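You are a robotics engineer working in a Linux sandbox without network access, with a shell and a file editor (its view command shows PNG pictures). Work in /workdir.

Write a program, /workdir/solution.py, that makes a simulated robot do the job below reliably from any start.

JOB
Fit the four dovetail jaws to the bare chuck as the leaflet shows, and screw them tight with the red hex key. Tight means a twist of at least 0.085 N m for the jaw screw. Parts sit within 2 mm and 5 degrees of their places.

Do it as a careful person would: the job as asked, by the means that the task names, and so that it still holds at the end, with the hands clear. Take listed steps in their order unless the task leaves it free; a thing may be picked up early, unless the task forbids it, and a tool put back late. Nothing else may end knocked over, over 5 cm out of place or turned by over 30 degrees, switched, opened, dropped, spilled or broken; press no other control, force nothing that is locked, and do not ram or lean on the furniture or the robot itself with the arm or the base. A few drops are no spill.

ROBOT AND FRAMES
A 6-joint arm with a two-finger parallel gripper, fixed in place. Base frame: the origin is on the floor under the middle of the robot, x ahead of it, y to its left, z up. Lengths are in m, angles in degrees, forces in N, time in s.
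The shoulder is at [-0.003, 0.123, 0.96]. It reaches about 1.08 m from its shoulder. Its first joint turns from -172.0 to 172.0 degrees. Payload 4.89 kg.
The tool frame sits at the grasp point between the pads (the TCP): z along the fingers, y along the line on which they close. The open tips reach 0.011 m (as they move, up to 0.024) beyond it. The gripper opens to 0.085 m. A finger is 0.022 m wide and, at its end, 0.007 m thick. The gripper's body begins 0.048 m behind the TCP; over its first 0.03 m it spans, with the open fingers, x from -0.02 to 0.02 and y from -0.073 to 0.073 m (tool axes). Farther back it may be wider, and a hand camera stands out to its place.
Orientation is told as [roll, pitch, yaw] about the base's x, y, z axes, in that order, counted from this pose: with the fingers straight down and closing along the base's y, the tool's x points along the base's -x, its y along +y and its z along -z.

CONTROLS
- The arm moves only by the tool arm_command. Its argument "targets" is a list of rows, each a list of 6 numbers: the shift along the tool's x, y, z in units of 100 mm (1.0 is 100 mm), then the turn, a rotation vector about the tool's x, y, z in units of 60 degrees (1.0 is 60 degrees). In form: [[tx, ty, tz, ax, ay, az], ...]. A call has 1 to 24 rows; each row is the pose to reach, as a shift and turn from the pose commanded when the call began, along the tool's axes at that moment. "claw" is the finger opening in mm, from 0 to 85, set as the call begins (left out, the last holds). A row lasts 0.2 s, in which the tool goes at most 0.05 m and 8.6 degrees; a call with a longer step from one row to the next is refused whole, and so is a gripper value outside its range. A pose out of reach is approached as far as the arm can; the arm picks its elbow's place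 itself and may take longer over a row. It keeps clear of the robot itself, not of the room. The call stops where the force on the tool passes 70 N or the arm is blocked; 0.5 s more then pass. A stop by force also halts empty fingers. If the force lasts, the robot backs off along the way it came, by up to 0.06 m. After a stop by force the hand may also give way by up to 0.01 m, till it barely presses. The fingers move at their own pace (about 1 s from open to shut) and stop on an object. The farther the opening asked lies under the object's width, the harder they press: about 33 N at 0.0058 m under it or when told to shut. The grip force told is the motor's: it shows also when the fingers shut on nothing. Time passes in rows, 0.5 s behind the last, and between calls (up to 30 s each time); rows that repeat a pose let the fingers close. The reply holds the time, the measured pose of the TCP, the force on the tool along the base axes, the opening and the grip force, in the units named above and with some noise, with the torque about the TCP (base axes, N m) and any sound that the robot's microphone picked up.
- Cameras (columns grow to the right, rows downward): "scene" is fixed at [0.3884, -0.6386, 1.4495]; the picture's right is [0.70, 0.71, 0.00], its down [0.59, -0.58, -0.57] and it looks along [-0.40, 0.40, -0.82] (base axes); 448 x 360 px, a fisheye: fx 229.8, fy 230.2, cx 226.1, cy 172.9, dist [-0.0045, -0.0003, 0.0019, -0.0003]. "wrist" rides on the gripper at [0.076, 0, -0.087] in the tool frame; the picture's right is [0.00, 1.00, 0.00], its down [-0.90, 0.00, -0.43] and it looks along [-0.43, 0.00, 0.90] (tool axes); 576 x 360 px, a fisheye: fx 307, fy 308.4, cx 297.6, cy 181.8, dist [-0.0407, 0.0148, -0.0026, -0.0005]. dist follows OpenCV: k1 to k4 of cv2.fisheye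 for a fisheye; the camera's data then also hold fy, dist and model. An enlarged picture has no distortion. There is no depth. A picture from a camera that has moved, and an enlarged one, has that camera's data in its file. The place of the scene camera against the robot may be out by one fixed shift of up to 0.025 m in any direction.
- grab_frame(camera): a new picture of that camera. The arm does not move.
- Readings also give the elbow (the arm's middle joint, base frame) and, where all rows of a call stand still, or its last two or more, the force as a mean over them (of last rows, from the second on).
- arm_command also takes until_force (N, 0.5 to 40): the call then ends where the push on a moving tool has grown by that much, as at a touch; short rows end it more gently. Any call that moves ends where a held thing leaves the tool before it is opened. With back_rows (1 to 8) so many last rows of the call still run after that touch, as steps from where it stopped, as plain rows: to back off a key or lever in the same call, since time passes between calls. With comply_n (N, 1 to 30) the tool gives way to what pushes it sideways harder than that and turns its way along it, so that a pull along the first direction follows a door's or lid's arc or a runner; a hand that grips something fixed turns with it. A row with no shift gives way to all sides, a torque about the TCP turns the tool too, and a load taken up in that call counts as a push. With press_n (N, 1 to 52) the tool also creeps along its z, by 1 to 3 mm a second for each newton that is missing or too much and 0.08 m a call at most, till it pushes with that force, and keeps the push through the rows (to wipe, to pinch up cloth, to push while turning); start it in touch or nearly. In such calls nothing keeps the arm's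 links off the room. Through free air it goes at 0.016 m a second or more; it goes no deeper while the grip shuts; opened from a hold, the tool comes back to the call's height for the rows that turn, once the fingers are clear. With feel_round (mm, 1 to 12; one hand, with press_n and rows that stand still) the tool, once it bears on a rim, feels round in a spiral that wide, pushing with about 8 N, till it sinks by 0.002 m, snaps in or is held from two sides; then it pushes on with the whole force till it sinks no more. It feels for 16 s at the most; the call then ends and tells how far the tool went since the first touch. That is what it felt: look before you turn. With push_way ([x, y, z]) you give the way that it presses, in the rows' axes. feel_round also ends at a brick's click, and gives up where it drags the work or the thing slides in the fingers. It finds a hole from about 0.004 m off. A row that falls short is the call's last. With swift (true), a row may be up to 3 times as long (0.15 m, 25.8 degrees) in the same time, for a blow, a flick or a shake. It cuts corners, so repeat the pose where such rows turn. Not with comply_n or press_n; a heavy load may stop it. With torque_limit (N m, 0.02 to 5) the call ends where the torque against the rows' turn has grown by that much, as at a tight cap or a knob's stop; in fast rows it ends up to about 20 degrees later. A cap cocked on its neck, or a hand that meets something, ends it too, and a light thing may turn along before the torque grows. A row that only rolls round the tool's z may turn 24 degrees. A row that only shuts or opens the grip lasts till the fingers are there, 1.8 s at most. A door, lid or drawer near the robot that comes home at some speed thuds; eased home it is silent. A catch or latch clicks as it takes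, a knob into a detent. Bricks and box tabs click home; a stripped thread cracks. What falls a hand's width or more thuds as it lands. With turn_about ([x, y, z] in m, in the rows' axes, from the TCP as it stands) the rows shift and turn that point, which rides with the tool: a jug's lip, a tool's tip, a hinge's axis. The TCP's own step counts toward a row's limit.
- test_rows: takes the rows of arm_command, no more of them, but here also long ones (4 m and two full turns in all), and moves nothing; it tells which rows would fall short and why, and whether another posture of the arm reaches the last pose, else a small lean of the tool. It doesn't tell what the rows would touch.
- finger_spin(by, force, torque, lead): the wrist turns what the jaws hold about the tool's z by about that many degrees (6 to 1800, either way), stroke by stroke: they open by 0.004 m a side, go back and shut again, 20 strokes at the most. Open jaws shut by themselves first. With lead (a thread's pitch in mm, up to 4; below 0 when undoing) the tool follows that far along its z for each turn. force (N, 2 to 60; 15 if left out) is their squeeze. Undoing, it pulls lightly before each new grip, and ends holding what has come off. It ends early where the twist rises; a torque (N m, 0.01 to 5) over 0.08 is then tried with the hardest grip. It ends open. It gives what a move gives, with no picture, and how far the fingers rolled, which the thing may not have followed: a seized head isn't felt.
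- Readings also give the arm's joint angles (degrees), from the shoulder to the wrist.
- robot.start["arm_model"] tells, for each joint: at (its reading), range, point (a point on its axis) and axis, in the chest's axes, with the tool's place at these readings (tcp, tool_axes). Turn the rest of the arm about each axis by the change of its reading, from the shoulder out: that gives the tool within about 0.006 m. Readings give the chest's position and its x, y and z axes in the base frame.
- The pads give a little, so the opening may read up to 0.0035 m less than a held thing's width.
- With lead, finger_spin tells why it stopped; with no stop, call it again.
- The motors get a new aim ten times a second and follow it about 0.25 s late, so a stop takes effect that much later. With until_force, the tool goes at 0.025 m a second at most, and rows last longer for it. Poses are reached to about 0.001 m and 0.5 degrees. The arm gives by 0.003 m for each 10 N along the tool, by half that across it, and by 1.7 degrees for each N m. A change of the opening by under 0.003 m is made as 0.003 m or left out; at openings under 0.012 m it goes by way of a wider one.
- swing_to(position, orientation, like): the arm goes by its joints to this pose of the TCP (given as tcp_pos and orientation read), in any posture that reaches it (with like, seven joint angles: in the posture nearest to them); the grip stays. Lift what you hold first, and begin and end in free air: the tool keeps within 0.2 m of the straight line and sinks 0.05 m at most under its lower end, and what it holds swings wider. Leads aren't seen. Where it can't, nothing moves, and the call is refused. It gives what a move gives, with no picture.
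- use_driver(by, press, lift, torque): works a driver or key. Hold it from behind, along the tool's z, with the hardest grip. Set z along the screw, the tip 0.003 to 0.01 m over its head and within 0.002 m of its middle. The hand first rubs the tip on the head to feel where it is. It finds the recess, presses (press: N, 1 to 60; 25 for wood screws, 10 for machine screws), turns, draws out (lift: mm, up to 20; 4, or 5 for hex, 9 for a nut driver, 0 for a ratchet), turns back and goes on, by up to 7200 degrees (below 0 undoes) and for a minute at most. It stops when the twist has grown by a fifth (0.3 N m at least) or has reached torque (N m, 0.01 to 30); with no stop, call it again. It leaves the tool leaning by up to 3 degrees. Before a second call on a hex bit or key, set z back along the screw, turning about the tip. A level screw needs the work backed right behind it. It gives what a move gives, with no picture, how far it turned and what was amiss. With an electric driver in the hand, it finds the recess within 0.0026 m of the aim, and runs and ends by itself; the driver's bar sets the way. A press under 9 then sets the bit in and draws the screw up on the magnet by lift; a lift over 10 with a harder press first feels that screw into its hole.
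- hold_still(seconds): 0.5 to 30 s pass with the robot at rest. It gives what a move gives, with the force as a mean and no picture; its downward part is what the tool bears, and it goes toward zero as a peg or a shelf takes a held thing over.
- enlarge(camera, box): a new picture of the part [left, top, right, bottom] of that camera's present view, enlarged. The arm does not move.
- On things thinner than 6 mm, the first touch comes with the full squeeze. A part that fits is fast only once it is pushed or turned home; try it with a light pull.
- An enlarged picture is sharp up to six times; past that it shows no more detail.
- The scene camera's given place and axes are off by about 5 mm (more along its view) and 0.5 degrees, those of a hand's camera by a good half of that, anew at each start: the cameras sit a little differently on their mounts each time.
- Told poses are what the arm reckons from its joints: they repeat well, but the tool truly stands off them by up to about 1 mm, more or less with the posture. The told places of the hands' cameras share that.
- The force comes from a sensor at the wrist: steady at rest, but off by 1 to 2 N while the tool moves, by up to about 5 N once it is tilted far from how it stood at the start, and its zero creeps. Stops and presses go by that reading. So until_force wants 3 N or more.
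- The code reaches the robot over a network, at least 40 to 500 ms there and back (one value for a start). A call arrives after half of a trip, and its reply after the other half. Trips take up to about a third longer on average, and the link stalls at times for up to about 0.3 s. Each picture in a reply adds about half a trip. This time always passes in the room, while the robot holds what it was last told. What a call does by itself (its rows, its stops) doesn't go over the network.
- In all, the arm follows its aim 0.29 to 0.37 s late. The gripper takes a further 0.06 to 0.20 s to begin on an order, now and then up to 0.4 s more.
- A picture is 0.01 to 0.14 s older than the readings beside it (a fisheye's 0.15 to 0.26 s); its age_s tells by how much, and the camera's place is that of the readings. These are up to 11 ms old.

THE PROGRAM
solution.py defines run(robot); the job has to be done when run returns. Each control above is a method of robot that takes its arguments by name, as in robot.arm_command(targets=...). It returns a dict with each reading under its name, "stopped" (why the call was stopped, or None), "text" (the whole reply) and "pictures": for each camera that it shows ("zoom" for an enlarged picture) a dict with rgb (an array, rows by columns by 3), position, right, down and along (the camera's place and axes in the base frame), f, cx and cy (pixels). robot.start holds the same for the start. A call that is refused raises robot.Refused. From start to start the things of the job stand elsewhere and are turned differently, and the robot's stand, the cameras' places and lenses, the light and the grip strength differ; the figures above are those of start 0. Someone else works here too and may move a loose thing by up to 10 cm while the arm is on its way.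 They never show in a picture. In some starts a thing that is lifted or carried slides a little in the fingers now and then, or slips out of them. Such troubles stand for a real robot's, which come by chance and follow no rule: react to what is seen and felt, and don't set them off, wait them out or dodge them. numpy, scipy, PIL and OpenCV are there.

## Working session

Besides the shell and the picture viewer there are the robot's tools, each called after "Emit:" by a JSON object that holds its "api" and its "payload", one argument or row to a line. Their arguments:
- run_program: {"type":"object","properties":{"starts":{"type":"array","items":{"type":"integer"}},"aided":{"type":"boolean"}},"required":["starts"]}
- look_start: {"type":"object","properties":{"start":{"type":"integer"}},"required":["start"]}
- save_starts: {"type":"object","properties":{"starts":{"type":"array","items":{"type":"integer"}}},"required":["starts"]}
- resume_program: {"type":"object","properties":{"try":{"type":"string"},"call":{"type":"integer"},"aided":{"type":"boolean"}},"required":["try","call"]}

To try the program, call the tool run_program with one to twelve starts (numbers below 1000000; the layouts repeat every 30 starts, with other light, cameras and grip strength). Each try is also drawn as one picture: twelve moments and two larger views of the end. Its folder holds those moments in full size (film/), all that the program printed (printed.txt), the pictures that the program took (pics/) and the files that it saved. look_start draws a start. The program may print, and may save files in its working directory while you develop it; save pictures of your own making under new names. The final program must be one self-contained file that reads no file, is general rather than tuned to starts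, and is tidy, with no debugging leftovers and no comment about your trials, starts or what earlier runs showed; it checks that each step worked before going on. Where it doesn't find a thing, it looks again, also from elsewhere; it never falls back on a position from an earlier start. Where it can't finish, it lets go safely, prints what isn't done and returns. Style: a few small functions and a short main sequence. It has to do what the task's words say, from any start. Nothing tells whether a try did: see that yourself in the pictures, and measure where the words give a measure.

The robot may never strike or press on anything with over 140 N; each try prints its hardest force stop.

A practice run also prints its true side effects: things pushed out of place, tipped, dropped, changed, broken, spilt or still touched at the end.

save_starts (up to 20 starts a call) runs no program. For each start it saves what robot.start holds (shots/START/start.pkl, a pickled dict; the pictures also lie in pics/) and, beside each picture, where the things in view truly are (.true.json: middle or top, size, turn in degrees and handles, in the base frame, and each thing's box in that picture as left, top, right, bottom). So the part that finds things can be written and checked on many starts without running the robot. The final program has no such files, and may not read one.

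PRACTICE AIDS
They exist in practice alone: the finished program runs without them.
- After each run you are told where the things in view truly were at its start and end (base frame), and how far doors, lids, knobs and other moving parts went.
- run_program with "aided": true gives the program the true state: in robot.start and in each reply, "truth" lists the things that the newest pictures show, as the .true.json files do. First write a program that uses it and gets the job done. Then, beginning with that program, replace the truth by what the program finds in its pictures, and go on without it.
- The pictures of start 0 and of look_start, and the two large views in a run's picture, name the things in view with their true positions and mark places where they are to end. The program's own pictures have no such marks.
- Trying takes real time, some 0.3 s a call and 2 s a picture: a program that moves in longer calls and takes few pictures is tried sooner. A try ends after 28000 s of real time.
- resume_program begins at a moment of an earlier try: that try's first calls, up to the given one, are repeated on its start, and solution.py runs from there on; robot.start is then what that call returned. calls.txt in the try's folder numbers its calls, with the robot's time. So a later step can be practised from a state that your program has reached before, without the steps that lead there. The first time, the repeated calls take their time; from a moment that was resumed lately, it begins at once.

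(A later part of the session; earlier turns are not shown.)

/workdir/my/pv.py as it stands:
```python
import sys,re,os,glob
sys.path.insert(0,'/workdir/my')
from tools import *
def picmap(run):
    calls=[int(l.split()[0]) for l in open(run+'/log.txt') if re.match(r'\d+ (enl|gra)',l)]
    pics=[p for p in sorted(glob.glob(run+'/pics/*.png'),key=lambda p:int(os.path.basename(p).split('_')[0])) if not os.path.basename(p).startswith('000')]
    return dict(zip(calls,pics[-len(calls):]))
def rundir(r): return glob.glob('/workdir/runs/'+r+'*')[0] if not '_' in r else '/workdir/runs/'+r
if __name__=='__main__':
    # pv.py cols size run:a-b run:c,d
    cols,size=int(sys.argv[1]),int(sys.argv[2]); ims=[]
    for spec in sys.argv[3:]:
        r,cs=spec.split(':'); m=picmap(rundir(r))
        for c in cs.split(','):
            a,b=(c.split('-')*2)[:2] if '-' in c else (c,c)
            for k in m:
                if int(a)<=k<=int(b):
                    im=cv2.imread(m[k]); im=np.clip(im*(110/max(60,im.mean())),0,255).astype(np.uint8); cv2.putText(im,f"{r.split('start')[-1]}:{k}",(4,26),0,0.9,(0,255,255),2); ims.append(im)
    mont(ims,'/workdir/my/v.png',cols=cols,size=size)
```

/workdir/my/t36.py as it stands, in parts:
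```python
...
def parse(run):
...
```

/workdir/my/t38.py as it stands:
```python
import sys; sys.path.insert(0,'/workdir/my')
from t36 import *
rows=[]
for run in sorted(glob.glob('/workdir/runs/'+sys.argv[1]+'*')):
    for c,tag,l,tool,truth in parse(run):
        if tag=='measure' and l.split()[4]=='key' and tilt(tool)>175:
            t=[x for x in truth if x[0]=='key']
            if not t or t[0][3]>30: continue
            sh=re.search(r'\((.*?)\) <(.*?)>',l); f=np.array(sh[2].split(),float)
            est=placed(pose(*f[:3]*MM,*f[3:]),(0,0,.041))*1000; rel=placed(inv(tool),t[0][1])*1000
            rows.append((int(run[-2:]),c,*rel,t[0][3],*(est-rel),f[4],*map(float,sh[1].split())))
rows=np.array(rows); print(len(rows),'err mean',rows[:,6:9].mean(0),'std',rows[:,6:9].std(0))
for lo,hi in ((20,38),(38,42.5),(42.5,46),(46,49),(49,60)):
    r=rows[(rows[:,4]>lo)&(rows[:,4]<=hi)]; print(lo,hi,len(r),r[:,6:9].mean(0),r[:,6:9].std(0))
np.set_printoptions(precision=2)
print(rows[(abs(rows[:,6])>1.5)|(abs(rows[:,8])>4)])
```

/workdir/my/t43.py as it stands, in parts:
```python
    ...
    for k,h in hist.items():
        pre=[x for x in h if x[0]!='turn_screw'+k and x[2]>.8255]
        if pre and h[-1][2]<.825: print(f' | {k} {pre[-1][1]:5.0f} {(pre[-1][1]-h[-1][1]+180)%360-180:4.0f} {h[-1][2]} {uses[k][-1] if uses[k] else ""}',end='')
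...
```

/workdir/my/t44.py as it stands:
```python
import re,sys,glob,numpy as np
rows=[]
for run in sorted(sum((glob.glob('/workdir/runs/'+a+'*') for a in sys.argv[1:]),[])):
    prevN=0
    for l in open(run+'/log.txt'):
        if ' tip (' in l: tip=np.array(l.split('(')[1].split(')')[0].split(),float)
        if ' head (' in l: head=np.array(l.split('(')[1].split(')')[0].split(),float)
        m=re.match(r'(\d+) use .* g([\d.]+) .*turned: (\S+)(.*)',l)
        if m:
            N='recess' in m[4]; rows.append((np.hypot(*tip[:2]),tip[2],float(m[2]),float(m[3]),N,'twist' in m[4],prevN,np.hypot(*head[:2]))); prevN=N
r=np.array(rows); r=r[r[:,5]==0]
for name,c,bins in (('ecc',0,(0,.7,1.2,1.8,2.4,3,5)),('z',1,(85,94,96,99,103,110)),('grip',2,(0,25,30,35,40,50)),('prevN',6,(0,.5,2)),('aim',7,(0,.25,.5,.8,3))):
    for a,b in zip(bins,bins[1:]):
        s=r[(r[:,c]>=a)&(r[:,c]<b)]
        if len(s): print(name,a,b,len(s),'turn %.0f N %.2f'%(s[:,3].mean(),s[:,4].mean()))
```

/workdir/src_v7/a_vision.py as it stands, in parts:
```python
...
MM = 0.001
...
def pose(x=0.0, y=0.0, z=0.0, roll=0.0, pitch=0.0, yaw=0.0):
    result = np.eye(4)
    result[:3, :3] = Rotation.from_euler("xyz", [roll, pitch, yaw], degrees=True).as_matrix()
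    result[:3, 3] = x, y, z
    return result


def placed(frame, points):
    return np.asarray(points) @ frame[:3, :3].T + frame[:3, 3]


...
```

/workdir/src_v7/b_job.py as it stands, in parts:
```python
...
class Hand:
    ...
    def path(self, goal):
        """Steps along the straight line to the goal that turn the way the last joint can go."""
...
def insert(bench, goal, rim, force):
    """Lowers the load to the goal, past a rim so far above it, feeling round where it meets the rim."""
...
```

Emit:
{"api": "run_program", "payload": {
  "starts": [70,71,72,75,77,90,92,95,97,103],
  "aided": true
}}

```text
start 70: the program ran to its end; ended at 1960 s after 713 calls; force stops 0; side effects: none; picture: runs/027_start70/film.png
truly, at the start (base frame, m): dovetail jaw middle [0.914, 0.015, 0.753], turned -49.0 degrees; dovetail jaw middle [0.617, -0.068, 0.753], turned -47.0 degrees; dovetail jaw middle [0.651, 0.123, 0.753], turned -52.0 degrees; dovetail jaw middle [0.897, 0.106, 0.753], turned -115.0 degrees; purpleheart ring box middle [0.62, -0.335, 0.76], turned -90.0 degrees; miniature volcano bowl middle [0.62, -0.25, 0.751], turned -70.0 degrees; postal carton left bottom flap middle [0.645, -0.47, 0.748], turned to 0.0 degrees (shut 90.0, open 0.0); postal carton front bottom flap middle [0.641, -0.5, 0.742], turned to 0.0 degrees (shut 90.0, open 0.0)
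truly, at the end (base frame, m): dovetail jaw middle [0.78, 0.058, 0.829], turned 89.0 degrees; dovetail jaw middle [0.747, 0.025, 0.829], turned -180.0 degrees; dovetail jaw middle [0.813, 0.025, 0.829], turned 0.0 degrees; dovetail jaw middle [0.78, -0.008, 0.828], turned -90.0 degrees; jaw screw middle [0.741, 0.025, 0.823], turned 157.0 degrees; jaw screw middle [0.819, 0.025, 0.823], turned 159.0 degrees; jaw screw middle [0.78, 0.064, 0.823], turned -63.0 degrees; jaw screw middle [0.78, -0.014, 0.823], turned 31.0 degrees; red hex key middle [0.917, -0.079, 0.797], turned -65.0 degrees; screw rack middle [0.825, -0.118, 0.758], turned -65.0 degrees; chuck jaws leaflet middle [1.076, -0.079, 0.873], turned -94.0 degrees
truly, parts that move: postal carton left bottom flap turns from 90 (shut) to 0 (open) degrees: 0 at the start, 0 to 0 on the way, 0 at the end; postal carton front bottom flap turns from 90 (shut) to 0 (open) degrees: 0 at the start, 0 to 0 on the way, 0 at the end; postal carton left wall turns from 90 (shut) to 0 (open) degrees: 2 at the start, 2 to 2 on the way, 2 at the end; postal carton left top flap turns from 90 (shut) to 0 (open) degrees: 0 at the start, 0 to 0 on the way, 0 at the end
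Trying again: the fingers did not close on the jaw.
Trying again: the fingers did not close on the jaw.

start 71: the program ran to its end; ended at 2436 s after 734 calls; force stops 0; side effects: none; picture: runs/027_start71/film.png
truly, at the start (base frame, m): dovetail jaw middle [0.625, 0.235, 0.753], turned 3.0 degrees; dovetail jaw middle [0.657, 0.039, 0.753], turned -21.0 degrees; dovetail jaw middle [0.902, 0.124, 0.753], turned 125.0 degrees; dovetail jaw middle [0.742, 0.222, 0.753], turned 147.0 degrees; jaw screw middle [0.718, -0.109, 0.774], turned 177.0 degrees; miniature volcano bowl middle [0.62, -0.2, 0.751], turned -70.0 degrees; screw rack middle [0.81, -0.114, 0.758], turned -93.0 degrees; cherry egg cup middle [0.705, -0.2, 0.76], turned -90.0 degrees
truly, at the end (base frame, m): dovetail jaw middle [0.813, 0.075, 0.829], turned -1.0 degrees; dovetail jaw middle [0.78, 0.042, 0.829], turned -91.0 degrees; dovetail jaw middle [0.748, 0.075, 0.829], turned 179.0 degrees; dovetail jaw middle [0.78, 0.107, 0.829], turned 90.0 degrees; jaw screw middle [0.819, 0.075, 0.823], turned 152.0 degrees; jaw screw middle [0.78, 0.114, 0.823], turned -112.0 degrees; jaw screw middle [0.78, 0.036, 0.823], turned 55.0 degrees; jaw screw middle [0.741, 0.075, 0.823], turned 171.0 degrees; red hex key middle [0.907, -0.119, 0.797], turned -94.0 degrees; screw rack middle [0.808, -0.114, 0.758], turned -93.0 degrees; chuck jaws leaflet middle [1.097, 0.084, 0.873], turned -87.0 degrees
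truly, parts that move: postal carton left top flap turns from 90 (shut) to 0 (open) degrees: 0 at the start, 0 to 0 on the way, 0 at the end; postal carton left wall turns from 90 (shut) to 0 (open) degrees: 2 at the start, 2 to 2 on the way, 2 at the end; postal carton left bottom flap turns from 90 (shut) to 0 (open) degrees: 0 at the start, 0 to 0 on the way, 0 at the end
Trying again: the screw slipped out of the fingers.

start 72: the program ran to its end; ended at 1565 s after 582 calls; force stops 0; side effects: none; picture: runs/027_start72/film.png
truly, at the start (base frame, m): dovetail jaw middle [0.568, 0.048, 0.753], turned -11.0 degrees; dovetail jaw middle [0.819, 0.179, 0.753], turned 12.0 degrees; dovetail jaw middle [0.638, 0.28, 0.753], turned 53.0 degrees; dovetail jaw middle [0.54, 0.144, 0.753], turned -19.0 degrees; jaw screw middle [0.551, -0.051, 0.774], turned 175.0 degrees; jaw screw middle [0.597, -0.055, 0.774], turned 175.0 degrees; red hex key middle [0.742, -0.067, 0.797], turned -95.0 degrees; screw rack middle [0.642, -0.059, 0.758], turned -95.0 degrees; cherry egg cup middle [0.605, -0.15, 0.76], turned -90.0 degrees; address label middle [0.75, -0.2, 0.815], turned -90.0 degrees; miniature volcano bowl middle [0.52, -0.15, 0.751], turned -70.0 degrees; walnut napkin ring middle [0.605, -0.235, 0.756], turned -90.0 degrees; purpleheart ring box middle [0.52, -0.235, 0.76], turned -90.0 degrees; label feeder middle [0.776, -0.2, 0.777], turned -90.0 degrees; postal carton left bottom flap middle [0.545, -0.37, 0.748], turned to 0.0 degrees (shut 90.0, open 0.0); postal carton left wall middle [0.63, -0.37, 0.748], turned to 2.0 degrees (shut 90.0, open 0.0)
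truly, at the end (base frame, m): dovetail jaw middle [0.647, 0.125, 0.829], turned 180.0 degrees; dovetail jaw middle [0.713, 0.125, 0.829], turned 0.0 degrees; dovetail jaw middle [0.68, 0.157, 0.829], turned 90.0 degrees; dovetail jaw middle [0.68, 0.092, 0.829], turned -90.0 degrees; jaw screw middle [0.641, 0.125, 0.823], turned 144.0 degrees; jaw screw middle [0.68, 0.164, 0.823], turned -117.0 degrees; jaw screw middle [0.68, 0.086, 0.823], turned 94.0 degrees; red hex key middle [0.74, -0.066, 0.797], turned -96.0 degrees; screw rack middle [0.642, -0.058, 0.758], turned -95.0 degrees; chuck jaws leaflet middle [1.025, 0.092, 0.873], turned -91.0 degrees
truly, parts that move: postal carton left bottom flap turns from 90 (shut) to 0 (open) degrees: 0 at the start, 0 to 0 on the way, 0 at the end; postal carton left wall turns from 90 (shut) to 0 (open) degrees: 2 at the start, 2 to 2 on the way, 2 at the end; postal carton left top flap turns from 90 (shut) to 0 (open) degrees: 0 at the start, 0 to 0 on the way, 0 at the end
Trying again: the fingers did not close on the jaw.

start 75: the program ran to its end; ended at 1962 s after 689 calls; force stops 0; side effects: none; picture: runs/027_start75/film.png
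truly, at the start (base frame, m): dovetail jaw middle [0.574, 0.302, 0.753], turned 71.0 degrees; dovetail jaw middle [0.763, 0.253, 0.753], turned 81.0 degrees; dovetail jaw middle [0.752, -0.009, 0.753], turned 174.0 degrees; dovetail jaw middle [0.522, -0.017, 0.753], turned 55.0 degrees; jaw screw middle [0.556, -0.121, 0.774], turned -176.0 degrees; jaw screw middle [0.602, -0.118, 0.774], turned -176.0 degrees; jaw screw middle [0.648, -0.115, 0.774], turned -176.0 degrees; jaw screw middle [0.694, -0.112, 0.774], turned -176.0 degrees; red hex key middle [0.748, -0.109, 0.797], turned -86.0 degrees; screw rack middle [0.648, -0.115, 0.758], turned -86.0 degrees; address label middle [0.7, -0.25, 0.815], turned -90.0 degrees; cherry egg cup middle [0.555, -0.2, 0.76], turned -90.0 degrees; label feeder middle [0.726, -0.25, 0.777], turned -90.0 degrees; miniature volcano bowl middle [0.47, -0.2, 0.751], turned -70.0 degrees; walnut napkin ring middle [0.555, -0.285, 0.756], turned -90.0 degrees; chuck jaws leaflet middle [0.937, 0.034, 0.873], turned -87.0 degrees
truly, at the end (base frame, m): dovetail jaw middle [0.597, 0.075, 0.829], turned 180.0 degrees; dovetail jaw middle [0.663, 0.075, 0.829], turned 0.0 degrees; dovetail jaw middle [0.63, 0.042, 0.829], turned -90.0 degrees; dovetail jaw middle [0.63, 0.108, 0.829], turned 90.0 degrees; jaw screw middle [0.591, 0.075, 0.823], turned 133.0 degrees; jaw screw middle [0.63, 0.114, 0.823], turned -137.0 degrees; jaw screw middle [0.63, 0.036, 0.823], turned 63.0 degrees; red hex key middle [0.747, -0.108, 0.797], turned -86.0 degrees; screw rack middle [0.648, -0.115, 0.758], turned -86.0 degrees; chuck jaws leaflet middle [0.937, 0.034, 0.873], turned -87.0 degrees
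Trying again: the jaw slipped out of the fingers.
Trying again: the fingers did not close on the jaw.

start 77: the program ran to its end; ended at 1513 s after 538 calls; force stops 0; side effects: none; picture: runs/027_start77/film.png
truly, at the start (base frame, m): dovetail jaw middle [0.804, 0.27, 0.753], turned -50.0 degrees; dovetail jaw middle [0.906, 0.217, 0.753], turned 51.0 degrees; dovetail jaw middle [0.604, 0.155, 0.753], turned -47.0 degrees; dovetail jaw middle [0.931, 0.088, 0.753], turned 53.0 degrees
truly, at the end (base frame, m): dovetail jaw middle [0.748, 0.125, 0.829], turned -180.0 degrees; dovetail jaw middle [0.813, 0.124, 0.829], turned 0.0 degrees; dovetail jaw middle [0.78, 0.092, 0.829], turned -90.0 degrees; dovetail jaw middle [0.78, 0.158, 0.829], turned 90.0 degrees; jaw screw middle [0.741, 0.125, 0.823], turned 155.0 degrees; jaw screw middle [0.819, 0.125, 0.823], turned 114.0 degrees; jaw screw middle [0.78, 0.164, 0.823], turned -124.0 degrees; jaw screw middle [0.78, 0.086, 0.823], turned 70.0 degrees; red hex key middle [0.921, -0.038, 0.797], turned -96.0 degrees; screw rack middle [0.821, -0.027, 0.758], turned -96.0 degrees; address label middle [0.85, -0.2, 0.815], turned -90.0 degrees; cherry egg cup middle [0.705, -0.15, 0.76], turned -90.0 degrees; label feeder middle [0.876, -0.2, 0.777], turned -90.0 degrees; chuck jaws leaflet middle [1.091, 0.041, 0.873], turned -90.0 degrees; miniature volcano bowl middle [0.62, -0.15, 0.751], turned -70.0 degrees; walnut napkin ring middle [0.705, -0.235, 0.756], turned -90.0 degrees
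truly, parts that move: postal carton left top flap turns from 90 (shut) to 0 (open) degrees: 0 at the start, 0 to 0 on the way, 0 at the end; postal carton left wall turns from 90 (shut) to 0 (open) degrees: 2 at the start, 2 to 2 on the way, 2 at the end; postal carton front top flap turns from 90 (shut) to 0 (open) degrees: 0 at the start, 0 to 0 on the way, 0 at the end; postal carton left bottom flap turns from 90 (shut) to 0 (open) degrees: 0 at the start, 0 to 0 on the way, 0 at the end
Trying again: the fingers did not close on the jaw.

start 90: the program ran to its end; ended at 1664 s after 572 calls; force stops 0; side effects: none; picture: runs/027_start90/film.png
truly, at the start (base frame, m): dovetail jaw middle [0.899, 0.194, 0.753], turned 128.0 degrees; dovetail jaw middle [0.606, 0.268, 0.753], turned -4.0 degrees; dovetail jaw middle [0.816, 0.347, 0.753], turned -83.0 degrees; dovetail jaw middle [0.723, 0.309, 0.753], turned -171.0 degrees
truly, at the end (base frame, m): dovetail jaw middle [0.747, 0.175, 0.829], turned 180.0 degrees; dovetail jaw middle [0.78, 0.208, 0.829], turned 90.0 degrees; dovetail jaw middle [0.78, 0.143, 0.829], turned -91.0 degrees; dovetail jaw middle [0.813, 0.175, 0.829], turned 0.0 degrees; jaw screw middle [0.741, 0.175, 0.823], turned -177.0 degrees; jaw screw middle [0.819, 0.175, 0.823], turned 153.0 degrees; jaw screw middle [0.78, 0.214, 0.823], turned -79.0 degrees; jaw screw middle [0.78, 0.136, 0.823], turned 92.0 degrees; red hex key middle [0.817, 0.01, 0.797], turned -96.0 degrees; chuck jaws leaflet middle [1.059, 0.14, 0.873], turned -89.0 degrees; screw rack middle [0.718, 0.022, 0.758], turned -96.0 degrees

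start 92: the program ran to its end; ended at 1686 s after 513 calls; force stops 0; side effects: none; picture: runs/027_start92/film.png
truly, at the start (base frame, m): dovetail jaw middle [0.666, 0.163, 0.753], turned -158.0 degrees; dovetail jaw middle [0.652, 0.065, 0.753], turned 178.0 degrees; dovetail jaw middle [0.902, 0.047, 0.753], turned 119.0 degrees; dovetail jaw middle [0.768, 0.212, 0.753], turned -139.0 degrees; jaw screw middle [0.605, -0.095, 0.774], turned 175.0 degrees; postal carton left bottom flap middle [0.645, -0.42, 0.748], turned to 0.0 degrees (shut 90.0, open 0.0); purpleheart ring box middle [0.62, -0.285, 0.76], turned -90.0 degrees; postal carton front bottom flap middle [0.641, -0.45, 0.742], turned to 0.0 degrees (shut 90.0, open 0.0); postal carton back bottom flap middle [0.641, -0.6, 0.751], turned to 0.0 degrees (shut 90.0, open 0.0); miniature volcano bowl middle [0.62, -0.2, 0.751], turned -70.0 degrees; walnut napkin ring middle [0.705, -0.285, 0.756], turned -90.0 degrees; postal carton left wall middle [0.73, -0.42, 0.748], turned to 2.0 degrees (shut 90.0, open 0.0); cherry egg cup middle [0.705, -0.2, 0.76], turned -90.0 degrees; postal carton back wall middle [0.73, -0.6, 0.751], turned to 178.0 degrees (shut 90.0, open 0.0)
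truly, at the end (base frame, m): dovetail jaw middle [0.813, 0.075, 0.829], turned 0.0 degrees; dovetail jaw middle [0.747, 0.075, 0.829], turned 180.0 degrees; dovetail jaw middle [0.78, 0.108, 0.829], turned 90.0 degrees; dovetail jaw middle [0.78, 0.042, 0.829], turned -89.0 degrees; jaw screw middle [0.741, 0.075, 0.823], turned 126.0 degrees; jaw screw middle [0.819, 0.075, 0.823], turned 156.0 degrees; jaw screw middle [0.78, 0.114, 0.823], turned -118.0 degrees; jaw screw middle [0.78, 0.036, 0.823], turned 67.0 degrees; red hex key middle [0.796, -0.113, 0.797], turned -95.0 degrees; screw rack middle [0.697, -0.103, 0.758], turned -95.0 degrees; chuck jaws leaflet middle [1.093, 0.026, 0.873], turned -87.0 degrees
truly, parts that move: postal carton left bottom flap turns from 90 (shut) to 0 (open) degrees: 0 at the start, 0 to 0 on the way, 0 at the end; postal carton front bottom flap turns from 90 (shut) to 0 (open) degrees: 0 at the start, 0 to 0 on the way, 0 at the end; postal carton back bottom flap turns from 90 (shut) to 0 (open) degrees: 0 at the start, 0 to 0 on the way, 0 at the end; postal carton left wall turns from 90 (shut) to 0 (open) degrees: 2 at the start, 2 to 2 on the way, 2 at the end; postal carton back wall turns from 90 (shut) to 0 (open) degrees: 178 at the start, 178 to 178 on the way, 178 at the end

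start 95: the program ran to its end; ended at 1684 s after 533 calls; force stops 0; side effects: none; picture: runs/027_start95/film.png
truly, at the start (base frame, m): dovetail jaw middle [0.779, 0.361, 0.753], turned -119.0 degrees; dovetail jaw middle [0.587, 0.317, 0.753], turned 15.0 degrees; dovetail jaw middle [0.626, 0.086, 0.753], turned -131.0 degrees; dovetail jaw middle [0.87, 0.363, 0.753], turned -2.0 degrees; miniature volcano bowl middle [0.62, -0.05, 0.751], turned -70.0 degrees; cherry egg cup middle [0.705, -0.05, 0.76], turned -90.0 degrees; screw rack middle [0.801, 0.029, 0.758], turned -95.0 degrees; purpleheart ring box middle [0.62, -0.135, 0.76], turned -90.0 degrees
truly, at the end (base frame, m): dovetail jaw middle [0.813, 0.225, 0.829], turned 0.0 degrees; dovetail jaw middle [0.78, 0.257, 0.829], turned 90.0 degrees; dovetail jaw middle [0.78, 0.192, 0.829], turned -90.0 degrees; dovetail jaw middle [0.747, 0.224, 0.829], turned 180.0 degrees; jaw screw middle [0.741, 0.225, 0.823], turned 164.0 degrees; jaw screw middle [0.819, 0.225, 0.823], turned 156.0 degrees; jaw screw middle [0.78, 0.264, 0.823], turned -124.0 degrees; jaw screw middle [0.78, 0.186, 0.823], turned 70.0 degrees; red hex key middle [0.9, 0.019, 0.797], turned -96.0 degrees; screw rack middle [0.8, 0.028, 0.758], turned -95.0 degrees; chuck jaws leaflet middle [1.116, 0.242, 0.873], turned -89.0 degrees
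truly, parts that move: postal carton left bottom flap turns from 90 (shut) to 0 (open) degrees: 0 at the start, 0 to 0 on the way, 0 at the end; postal carton left wall turns from 90 (shut) to 0 (open) degrees: 2 at the start, 2 to 2 on the way, 2 at the end; postal carton front bottom flap turns from 90 (shut) to 0 (open) degrees: 0 at the start, 0 to 0 on the way, 0 at the end; postal carton left top flap turns from 90 (shut) to 0 (open) degrees: 0 at the start, 0 to 0 on the way, 0 at the end

start 97: the program ran to its end; ended at 1640 s after 592 calls; force stops 0; side effects: none; picture: runs/027_start97/film.png
truly, at the start (base frame, m): dovetail jaw middle [0.436, 0.554, 0.753], turned -94.0 degrees; dovetail jaw middle [0.592, 0.773, 0.753], turned 15.0 degrees; dovetail jaw middle [0.31, 0.601, 0.753], turned 57.0 degrees; dovetail jaw middle [0.48, 0.903, 0.753], turned -124.0 degrees
truly, at the end (base frame, m): dovetail jaw middle [0.522, 0.652, 0.829], turned -45.0 degrees; dovetail jaw middle [0.522, 0.698, 0.829], turned 45.0 degrees; dovetail jaw middle [0.475, 0.699, 0.829], turned 135.0 degrees; dovetail jaw middle [0.475, 0.652, 0.829], turned -134.0 degrees; jaw screw middle [0.471, 0.648, 0.823], turned -164.0 degrees; jaw screw middle [0.526, 0.703, 0.823], turned -161.0 degrees; jaw screw middle [0.471, 0.703, 0.823], turned -63.0 degrees; jaw screw middle [0.526, 0.648, 0.823], turned 112.0 degrees; red hex key middle [0.636, 0.592, 0.797], turned -39.0 degrees; screw rack middle [0.572, 0.514, 0.758], turned -40.0 degrees; chuck jaws leaflet middle [0.782, 0.874, 0.873], turned -43.0 degrees

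start 103: the program ran to its end; ended at 1539 s after 559 calls; force stops 0; side effects: none; picture: runs/027_start103/film.png
truly, at the start (base frame, m): dovetail jaw middle [0.7, 0.309, 0.753], turned -158.0 degrees; dovetail jaw middle [0.606, 0.389, 0.753], turned -128.0 degrees; dovetail jaw middle [0.881, 0.266, 0.753], turned 162.0 degrees; dovetail jaw middle [0.607, 0.167, 0.753], turned 16.0 degrees; purpleheart ring box middle [0.57, -0.185, 0.76], turned -90.0 degrees; cherry egg cup middle [0.655, -0.1, 0.76], turned -90.0 degrees; miniature volcano bowl middle [0.57, -0.1, 0.751], turned -70.0 degrees; walnut napkin ring middle [0.655, -0.185, 0.756], turned -90.0 degrees; address label middle [0.8, -0.15, 0.815], turned -90.0 degrees; postal carton left bottom flap middle [0.595, -0.32, 0.748], turned to 0.0 degrees (shut 90.0, open 0.0); label feeder middle [0.826, -0.15, 0.777], turned -90.0 degrees; screw rack middle [0.765, 0.027, 0.758], turned -74.0 degrees; postal carton left wall middle [0.68, -0.32, 0.748], turned to 2.0 degrees (shut 90.0, open 0.0); red hex key middle [0.862, 0.054, 0.797], turned -74.0 degrees; postal carton front bottom flap middle [0.591, -0.35, 0.742], turned to 0.0 degrees (shut 90.0, open 0.0); postal carton middle [0.68, -0.35, 0.742], turned -90.0 degrees
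truly, at the end (base frame, m): dovetail jaw middle [0.73, 0.142, 0.829], turned -90.0 degrees; dovetail jaw middle [0.697, 0.175, 0.829], turned 180.0 degrees; dovetail jaw middle [0.73, 0.207, 0.829], turned 90.0 degrees; dovetail jaw middle [0.763, 0.175, 0.829], turned 0.0 degrees; jaw screw middle [0.691, 0.175, 0.823], turned 158.0 degrees; jaw screw middle [0.769, 0.175, 0.823], turned -173.0 degrees; jaw screw middle [0.73, 0.214, 0.823], turned -138.0 degrees; jaw screw middle [0.73, 0.136, 0.823], turned 95.0 degrees; red hex key middle [0.86, 0.056, 0.797], turned -75.0 degrees; screw rack middle [0.764, 0.027, 0.758], turned -74.0 degrees; chuck jaws leaflet middle [1.04, 0.057, 0.873], turned -96.0 degrees
truly, parts that move: postal carton left bottom flap turns from 90 (shut) to 0 (open) degrees: 0 at the start, 0 to 0 on the way, 0 at the end; postal carton left wall turns from 90 (shut) to 0 (open) degrees: 2 at the start, 2 to 2 on the way, 2 at the end; postal carton front bottom flap turns from 90 (shut) to 0 (open) degrees: 0 at the start, 0 to 0 on the way, 0 at the end
```

```bash
cd /workdir; python3 my/t43.py 027; for r in runs/027*; do echo -n "${r: -3}"; grep "^[0-9]* use \|STATE turn\|homes" $r/log.txt | sed -E 's/.*STATE (.*)/\n\1:/; s/.* homes .*/ R/; s/^[0-9]+ use .* T\[.*, (.*)\] w.*turned: ([-0-9]+).0.*twist.*/ \2T(\1)/; s/^[0-9]+ use .* g([0-9.]+) .*turned: ([-0-9]+).0(.*)/ \2\3/; s/ \| stopped: the bit has found no recess/N/; s/ \| stopped: it turns freely.*/F/' | tr -d '\n' | sed 's/turn_screw/ | /g';  grep "^[0-9]* use " $r/log.txt | head -1 | sed -E 's/.* (g[0-9.]+) .*/  \1/'; done; python3 my/t44.py 027; python3 my/t38.py 027
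```

```text
27_start103 | right   118   23 0.823 188T | left  -121   17 0.823 125T | far  -151   22 0.823 560T | near  -179   23 0.823 321T
027_start70 | right    61   30 0.823 3T | left   -35   28 0.823 3T | far  -180   21 0.823 3T | near  -179   24 0.823 173T
027_start71 | right    89   34 0.823 2T | left   -89   23 0.823 136T | far   180   28 0.823 2T | near  -163   26 0.823 468T
027_start72 | right   118   24 0.823 109T | left   -90   27 0.823 3T | far  -180   25 0.823 3T | near   172   28 0.823 3T
027_start75 | right    91   28 0.823 3T | left   -94   43 0.823 3T | far   180   25 0.823 2T | near   152   19 0.823 405T
027_start77 | right    93   23 0.823 831T | left  -106   18 0.823 87T | far   140   26 0.823 147T | near  -177   28 0.823 2T
027_start90 | right   122   30 0.823 3T | left   -60   19 0.823 2T | far  -180   27 0.823 3T | near  -152   25 0.823 248T
027_start92 | right    89   22 0.823 782T | left   -93   25 0.823 49T | far  -179   25 0.823 2T | near   151   25 0.823 142T
027_start95 | right    98   28 0.823 3T | left  -102   22 0.823 89T | far   180   24 0.823 25T | near  -168   28 0.823 3T
027_start97 | right   134   22 0.823 430T | left  -135   26 0.823 3T | near  -138  -75 0.823 2T
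103 R | right: 0N 553 180 301N R 188T(-0.26) | left: 381 231 41 125T(-0.23) | far: 341 0N 110 560T(-0.27) | near: 431 R 533 321T(-0.24) R  g24.9
t70 | right: 0N 937 109T(-0.14) 3T(0.0) | left: 31 543 R 391 29T(-0.02) 3T(0.0) | far: 0N 433 0N 463 0N 0N R 81 57T(-0.01) 3T(-0.02) | near: 0N R 553 380 173T(-0.29) R  g22.8
t71 R R | right: 330 380 2T(-0.03) 2T(0.03) | left: 280 240 136T(-0.24) | far: 0N 369 230 2T(0.06) 2T(0.04) | near: R 0N 0N 392 491 40 0N 0N 468T(-0.21) R  g44.1
t72 | right: 0N 0N 0N 371 281 109T(-0.27) | left: 444 786 18T(0.0) 3T(-0.04) | far: 382 756 18T(-0.01) 3T(-0.01) | near: 796 281 3T(0.02) R 3T(-0.01) R  g39.4
t75 R R | right: 0N 71 351 251 3T(0.0) 3T(0.0) | left: 41 0N 543 231 16T(0.0) 3T(0.01) | far: 381 281 16T(0.0) 2T(0.01) | near: R 0N 785 405T(-0.24) R  g44.0
t77 R | right: 452 831T(-0.27) | left: 90 784 87T(-0.26) | far: 331 270 147T(-0.23) | near: 381 380 48T(0.03) 2T(0.03) R  g34.9
t90 | right: 0N 401 775 2T(0.01) 3T(0.03) | left: 0N 0N 0N 320 251 48T(0.03) 2T(0.04) | far: R 370 231 0N 96T(0.03) 3T(0.03) | near: 181 441 248T(-0.23) R  g43.2
t92 R | right: 0N 0N 552 782T(-0.24) | left: 240 160 624 17T(0.01) 49T(0.01) | far: 370 231 188T(0.0) 2T(0.0) | near: 0N 512 381 142T(-0.25) R  g38.0
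t95 | right: 522 786 34T(-0.01) 3T(-0.01) | left: 341 251 89T(-0.23) | far: 381 573 25T(-0.26) | near: 331 0N 101 R 0N 381 31T(0.02) 3T(0.01) R  g35.9
t97 R R | right: 0N 782 430T(-0.23) | left: 764 241 17T(0.0) 3T(0.0) | far: 370 250 321T(-0.01) 3T(0.0) | near: 0N 231 R 41 41 492 2T(-0.02) 0N 2T(-0.01) R  g22.2
ecc 0 0.7 23 turn 314 N 0.22
ecc 0.7 1.2 26 turn 266 N 0.27
ecc 1.2 1.8 31 turn 267 N 0.32
ecc 1.8 2.4 17 turn 273 N 0.29
ecc 2.4 3 11 turn 258 N 0.27
ecc 3 5 10 turn 242 N 0.30
z 85 94 50 turn 290 N 0.32
z 94 96 15 turn 334 N 0.13
z 96 99 13 turn 207 N 0.31
z 99 103 9 turn 227 N 0.22
z 103 110 25 turn 295 N 0.20
grip 0 25 37 turn 254 N 0.30
grip 25 30 2 turn 366 N 0.50
grip 30 35 3 turn 388 N 0.00
grip 35 40 35 turn 309 N 0.23
grip 40 50 41 turn 249 N 0.32
prevN 0 0.5 89 turn 263 N 0.28
prevN 0.5 2 29 turn 308 N 0.28
aim 0 0.25 19 turn 252 N 0.26
aim 0.25 0.5 45 turn 246 N 0.29
aim 0.5 0.8 41 turn 299 N 0.27
aim 0.8 3 13 turn 323 N 0.31
233 err mean [ 0.4 -0.1 -0.2] std [0.6 0.6 0.5]
20 38 29 [ 0.4 -0.7  0. ] [0.7 0.6 0.4]
38 42.5 104 [ 0.5 -0.2 -0.3] [0.6 0.7 0.5]
42.5 46 23 [ 0.5  0.  -0.4] [0.5 0.5 0.4]
46 49 14 [ 0.7  0.1 -0.3] [0.4 0.3 0.6]
49 60 63 [ 0.2  0.1 -0.1] [0.7 0.4 0.4]
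[[ 71.   691.     2.73  -0.08  51.11   1.    -1.75   0.51   0.78  -1.     0.9    0.91]
 [ 71.   702.     2.89   0.1   50.9    1.    -1.91   0.33   1.1   -1.     0.89   0.89]
 [ 95.   410.     0.73   0.14  39.8    2.     1.62  -0.87  -1.11   0.9    0.89   0.89]
 [ 95.   483.     0.47   0.07  41.3    0.     1.51  -0.3   -0.9   -0.3    0.9    0.91]]
```

```bash
cd /workdir; for r in runs/027_start{70,72,75,77} runs/026_start{66,68}; do echo $r; grep -B14 "MISHAP the fingers did not" $r/log.txt | grep "read jaw\|enl\|claw': 0\|until_force\|MISHAP" | sed -E 's/; (screw|key|rack) .*//; s/ (F|T)\[[^]]*\]//g; s/ t0 z\[0.74, 0.767\]//g' | cut -c1-250; done
```

```text
runs/027_start70
127 enl {'camera': 'wrist', 'box': [220, 114, 370, 264]} jaw [0.78, 0.058, 0.829] y90.0 t0 z[0.815, 0.842]; jaw [0.617, -0.068, 0.753] y-47.0; jaw [0.813, 0.025, 0.829] y0.0 t0 z[0.815, 0.842]; jaw [0.78, -0.007, 0.829] y-90.0 t0 z[0.815, 0.842]
132 enl {'camera': 'wrist', 'box': [232, 98, 362, 229]} jaw [0.78, 0.058, 0.829] y90.0 t0 z[0.815, 0.842]; jaw [0.617, -0.068, 0.753] y-47.0; jaw [0.813, 0.025, 0.829] y0.0 t0 z[0.815, 0.842]; jaw [0.78, -0.007, 0.829] y-90.0 t0 z[0.815, 0.842]
## 132 t197 read jaw 0.513 0.688 <723.0 102.3 740.0 0.0 0.0 -44.1>
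134 arm {'until_force': 8, 'n': 3} t200.5 p[0.7353, 0.0906, 0.7808] o[0.3, -16.0, -44.3] w0.0499 g0.0 j6 43.4
135 arm {'claw': 0, 'n': 1} t202.2 p[0.7353, 0.0907, 0.7808] o[0.3, -16.0, -44.3] w0.0 g18.5 j6 43.4 !! mean force: [-0.5, -1.49, 0.38]
## 137 t205 MISHAP the fingers did not close on the jaw
154 enl {'camera': 'wrist', 'box': [230, 77, 364, 210]} jaw [0.78, 0.058, 0.829] y90.0 t0 z[0.815, 0.842]; jaw [0.617, -0.068, 0.753] y-47.0; jaw [0.813, 0.025, 0.829] y0.0 t0 z[0.815, 0.842]; jaw [0.78, -0.007, 0.829] y-90.0 t0 z[0.815, 0.842]
## 154 t227 read jaw 0.577 0.637 <721.9 101.5 740.0 0.0 0.0 -45.3>
159 arm {'until_force': 8, 'n': 3} t234.2 p[0.7337, 0.09, 0.7807] o[0.0, 16.0, 134.8] w0.0499 g0.1 j6 -135.6
160 arm {'claw': 0, 'n': 1} t235.7 p[0.7337, 0.0896, 0.7807] o[0.0, 16.0, 134.8] w0.0 g17.2 j6 -135.7 !! mean force: [-0.22, -1.13, -0.22]
## 162 t239 MISHAP the fingers did not close on the jaw
runs/027_start72
36 enl {'camera': 'wrist', 'box': [217, 88, 351, 222]} jaw [0.568, 0.048, 0.753] y-11.0; jaw [0.819, 0.179, 0.753] y12.0; jaw [0.638, 0.28, 0.753] y53.0; jaw [0.54, 0.144, 0.753] y-19.0
## 36 t47 read jaw 0.861 0.846 <509.7 155.0 740.0 0.0 0.0 -19.1>
41 arm {'until_force': 8, 'n': 3} t54.3 p[0.5327, 0.1468, 0.7792] o[-0.2, -0.1, 71.1] w0.024 g0.1 j6 -69.6
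42 arm {'claw': 0, 'n': 1} t55.6 p[0.5327, 0.1469, 0.7792] o[-0.2, -0.1, 71.1] w0.0 g30.7 j6 -69.6 !! mean force: [0.21, -0.38, 0.56]
## 44 t58 MISHAP the fingers did not close on the jaw
runs/027_start75
229 enl {'camera': 'wrist', 'box': [243, 88, 378, 223]} jaw [0.44, 0.195, 0.753] y-180.0; jaw [0.663, 0.075, 0.829] y0.0 t0 z[0.815, 0.842]; jaw [0.63, 0.042, 0.829] y-90.0 t0 z[0.815, 0.842]; jaw [0.63, 0.108, 0.829] y90.0 t0 z[0.815, 0.842]
## 229 t404 read jaw 0.847 0.739 <472.4 195.0 740.0 0.0 0.0 -180.0>
234 arm {'until_force': 8, 'n': 3} t412.4 p[0.4489, 0.1962, 0.7791] o[-0.2, 0.3, 90.1] w0.0236 g0.1 j6 -81.0
235 arm {'claw': 0, 'n': 1} t414.1 p[0.4489, 0.1962, 0.7791] o[-0.2, 0.3, 90.1] w0.0 g35.8 j6 -81.1 !! mean force: [-0.91, -0.79, 0.77]
## 237 t417 MISHAP the fingers did not close on the jaw
runs/027_start77
43 enl {'camera': 'wrist', 'box': [217, 89, 352, 223]} jaw [0.804, 0.27, 0.753] y-50.0; jaw [0.906, 0.217, 0.753] y51.0; jaw [0.604, 0.155, 0.753] y-47.0; jaw [0.931, 0.088, 0.753] y53.0
## 43 t71 read jaw 0.850 0.886 <782.3 294.8 740.0 0.0 0.0 -50.1>
48 arm {'until_force': 8, 'n': 3} t79.7 p[0.7972, 0.2764, 0.7786] o[0.4, 0.1, 39.6] w0.0239 g0.0 j6 -29.0
49 arm {'claw': 0, 'n': 1} t81.3 p[0.7972, 0.2764, 0.7787] o[0.4, 0.0, 39.6] w0.0 g28.4 j6 -29.0 !! mean force: [-0.11, -0.17, 0.3]
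## 51 t85 MISHAP the fingers did not close on the jaw
runs/026_start66
70 enl {'camera': 'wrist', 'box': [242, 88, 377, 223]} jaw [0.921, 0.209, 0.753] y95.0; jaw [0.651, 0.257, 0.753] y-35.0; jaw [0.78, 0.192, 0.829] y-90.0 t0 z[0.815, 0.842]; jaw [0.762, 0.432, 0.753] y135.0
## 70 t104 read jaw 0.843 0.902 <784.8 408.9 740.0 0.0 0.0 135.2>
74 arm {'until_force': 8, 'n': 3} t110.6 p[0.7675, 0.4256, 0.7781] o[0.0, 0.1, 45.2] w0.024 g0.1 j6 -23.5
75 arm {'claw': 0, 'n': 1} t112.0 p[0.7675, 0.4256, 0.7781] o[0.0, 0.1, 45.2] w0.0 g22.8 j6 -23.5 !! mean force: [-0.72, 0.1, 0.63]
## 77 t115 MISHAP the fingers did not close on the jaw
runs/026_start68
50 enl {'camera': 'wrist', 'box': [219, 88, 353, 222]} jaw [0.883, 0.236, 0.753] y9.0; jaw [0.892, 0.054, 0.753] y162.0; jaw [0.576, 0.19, 0.753] y175.0; jaw [0.73, 0.32, 0.753] y119.0
## 50 t65 read jaw 0.838 0.845 <850.9 230.5 740.0 0.0 0.0 9.2>
55 arm {'until_force': 8, 'n': 3} t72.5 p[0.8745, 0.234, 0.7791] o[0.0, 0.0, 99.1] w0.0245 g0.1 j6 -92.1
56 arm {'claw': 0, 'n': 1} t74.1 p[0.8747, 0.2342, 0.7781] o[0.0, 0.0, 99.1] w0.0 g27.3 j6 -92.1 !! mean force: [-0.06, -0.53, 0.3]
## 58 t77 MISHAP the fingers did not close on the jaw
```

```bash
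cd /workdir; cat > my/t49.py <<'E'
import sys; sys.path.insert(0,'/workdir/my')
from t36 import *
name=sys.argv[1]; mid={'jaw':(.0325,0,0),'screw':(0,0,0),'key':(0,0,0)}[name]; good=[];bad=[]
for run in sorted(sum((glob.glob('/workdir/runs/'+a+'*') for a in ('019','020','021','025','026','027','028')),[])):
    for c,tag,l,tool,truth in parse(run):
        if tag=='calibrate': ch=np.array(re.findall('<(.*?)>',l)[0].split(),float)
        if tag=='read' and l.split()[4]==name and truth:
            s,sh=map(float,l.split()[5:7]); f=np.array(re.findall('<(.*?)>',l)[0].split(),float); p=placed(pose(*f[:3]*MM,*f[3:]),mid)
            d=min([norm(t[1][:2]-p[:2])+(t[3]>10) for t in truth if t[0]==name]+[9])
            rel=placed(inv(pose(*ch[:3]*MM,*ch[3:])),p)*1000
            if sh>.55: (good if d<.006 else bad).append((int(run[-11:].split('_')[0][-2:]),int(run.split('start')[1]),c,s*100,sh*100,*rel[:2],d*1000))
good,bad=np.array(good),np.array(bad)
print(len(good),np.percentile(good[:,3],[0,1,5,25,50]),np.percentile(good[:,4],[0,1,5,25,50])); print(good[np.argsort(good[:,3]+good[:,4])[:12]]); print('bad'); print(bad)
E
python3 my/t49.py jaw; python3 my/pv.py 4 380 027_start70:126,127,132,154; awk '/^## 12[0-9] |^## 1[3-8][0-9] /' runs/027_start70/log.txt | cut -c1-150
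```

```text
650 [31.7 54.7 73.  83.  84.5] [73.2 74.6 77.4 82.8 86. ]
[[  21.    31.   412.    31.7   79.  -169.4  244.6    0.5]
 [  25.    61.   246.    35.4   77.9 -169.7  244.1    0.8]
 [  19.    19.    34.    51.8   75.3 -142.7  244.     1. ]
 [  19.    19.   127.    47.1   81.7 -142.2  243.1    0.9]
 [  25.    79.   128.    50.9   85.9 -142.   243.     1.1]
 [  25.    79.    33.    57.9   79.3 -141.   244.2    1.1]
 [  25.    61.   241.    55.9   90.2 -169.2  244.1    0.7]
 [  25.    67.    28.    68.6   77.8 -129.3  -41.1    0.9]
 [  21.    31.   237.    54.8   92.1 -168.8  245.3    1.4]
 [  21.    31.    38.    54.5   92.6 -169.1  245.     1. ]
 [  21.    37.    27.    73.5   73.9 -130.6  -41.7    0.7]
 [  21.    31.    71.    54.9   93.  -169.2  244.8    0.8]]
bad
[[ 20.   34.   25.   59.5  59.1 -35.   53.3  93.4]
 [ 20.   34.   75.   51.   64.6 -32.3  53.2  61.7]
 [ 27.   70.   30.   59.7  55.6 -35.6  53.9 103.3]
 [ 27.   70.  132.   51.3  68.8 -33.3  55.7  40. ]
 [ 27.   70.  149.   59.1  56.1 -35.4  55.1  41.5]
 [ 27.   70.  154.   57.7  63.7 -34.8  54.4  40.7]]
## 120 t169 touch jaw (-0.078 0.433 2.503)
## 121 t182 felt (0.799 0.867 -2.809)
## 125 t188 inspect far 0.799 <0.3 0.1 0.0 0.0 0.0 -0.1> 0.233
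## 125 t188 STATE fit_jawnear
## 127 t190 inspect near 0.570 <3.0 -0.1 0.0 0.0 0.0 -0.4> False
## 127 t190 plan jaw 10.637 <721.8 101.7 740.0 0.0 0.0 -46.9> <733.5 89.2 780.9 180.0 16.0 133.1> 50 16.000
## 132 t197 read jaw 0.513 0.688 <723.0 102.3 740.0 0.0 0.0 -44.1>
## 137 t205 MISHAP the fingers did not close on the jaw
## 142 t210 inspect near 0.439 <2.8 -0.1 0.0 0.0 0.0 0.7> False
## 143 t210 askew 0.613 <3.2 -1.1 9.4 -1.3 8.6 6.0>
## 147 t216 read key 0.911 0.924 <913.8 -76.7 850.0 0.0 0.0 114.5>
## 148 t216 read jaw 0.564 0.361 <720.4 -51.1 740.0 0.0 0.0 44.3>
## 149 t216 read jaw 0.591 0.561 <721.3 102.1 740.0 0.0 0.0 -45.1>
## 149 t216 plan jaw 10.838 <721.3 102.1 740.0 0.0 0.0 -45.1> <733.4 90.0 780.9 180.0 -16.0 -45.1> 50 16.000
## 154 t227 read jaw 0.577 0.637 <721.9 101.5 740.0 0.0 0.0 -45.3>
## 162 t239 MISHAP the fingers did not close on the jaw
## 167 t246 inspect near 0.512 <3.1 -0.1 0.0 0.0 0.0 0.4> False
## 168 t246 askew 0.631 <3.3 -1.6 11.1 -0.2 12.0 6.5>
## 172 t252 read key 0.913 0.915 <914.1 -76.9 850.0 0.0 0.0 114.5>
## 173 t252 read jaw 0.592 0.520 <721.9 101.6 740.0 0.0 0.0 -46.5>
## 174 t252 read jaw 0.567 0.410 <721.5 -53.0 740.0 0.0 0.0 46.0>
## 177 t256 read jaw 0.839 0.832 <592.3 -44.7 740.0 0.0 0.0 -46.9>
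## 177 t256 plan jaw 1.212 <592.3 -44.7 740.0 0.0 0.0 -46.9> <608.6 -62.0 778.8 -180.0 0.0 -136.9> 24 0.000
## 181 t262 read jaw 0.848 0.900 <593.4 -45.2 740.0 0.0 0.0 -46.9>
## 189 t272 measure jaw (0.830 0.830) <-0.2 -0.3 0.6 -0.3 -0.9 -0.6>
```

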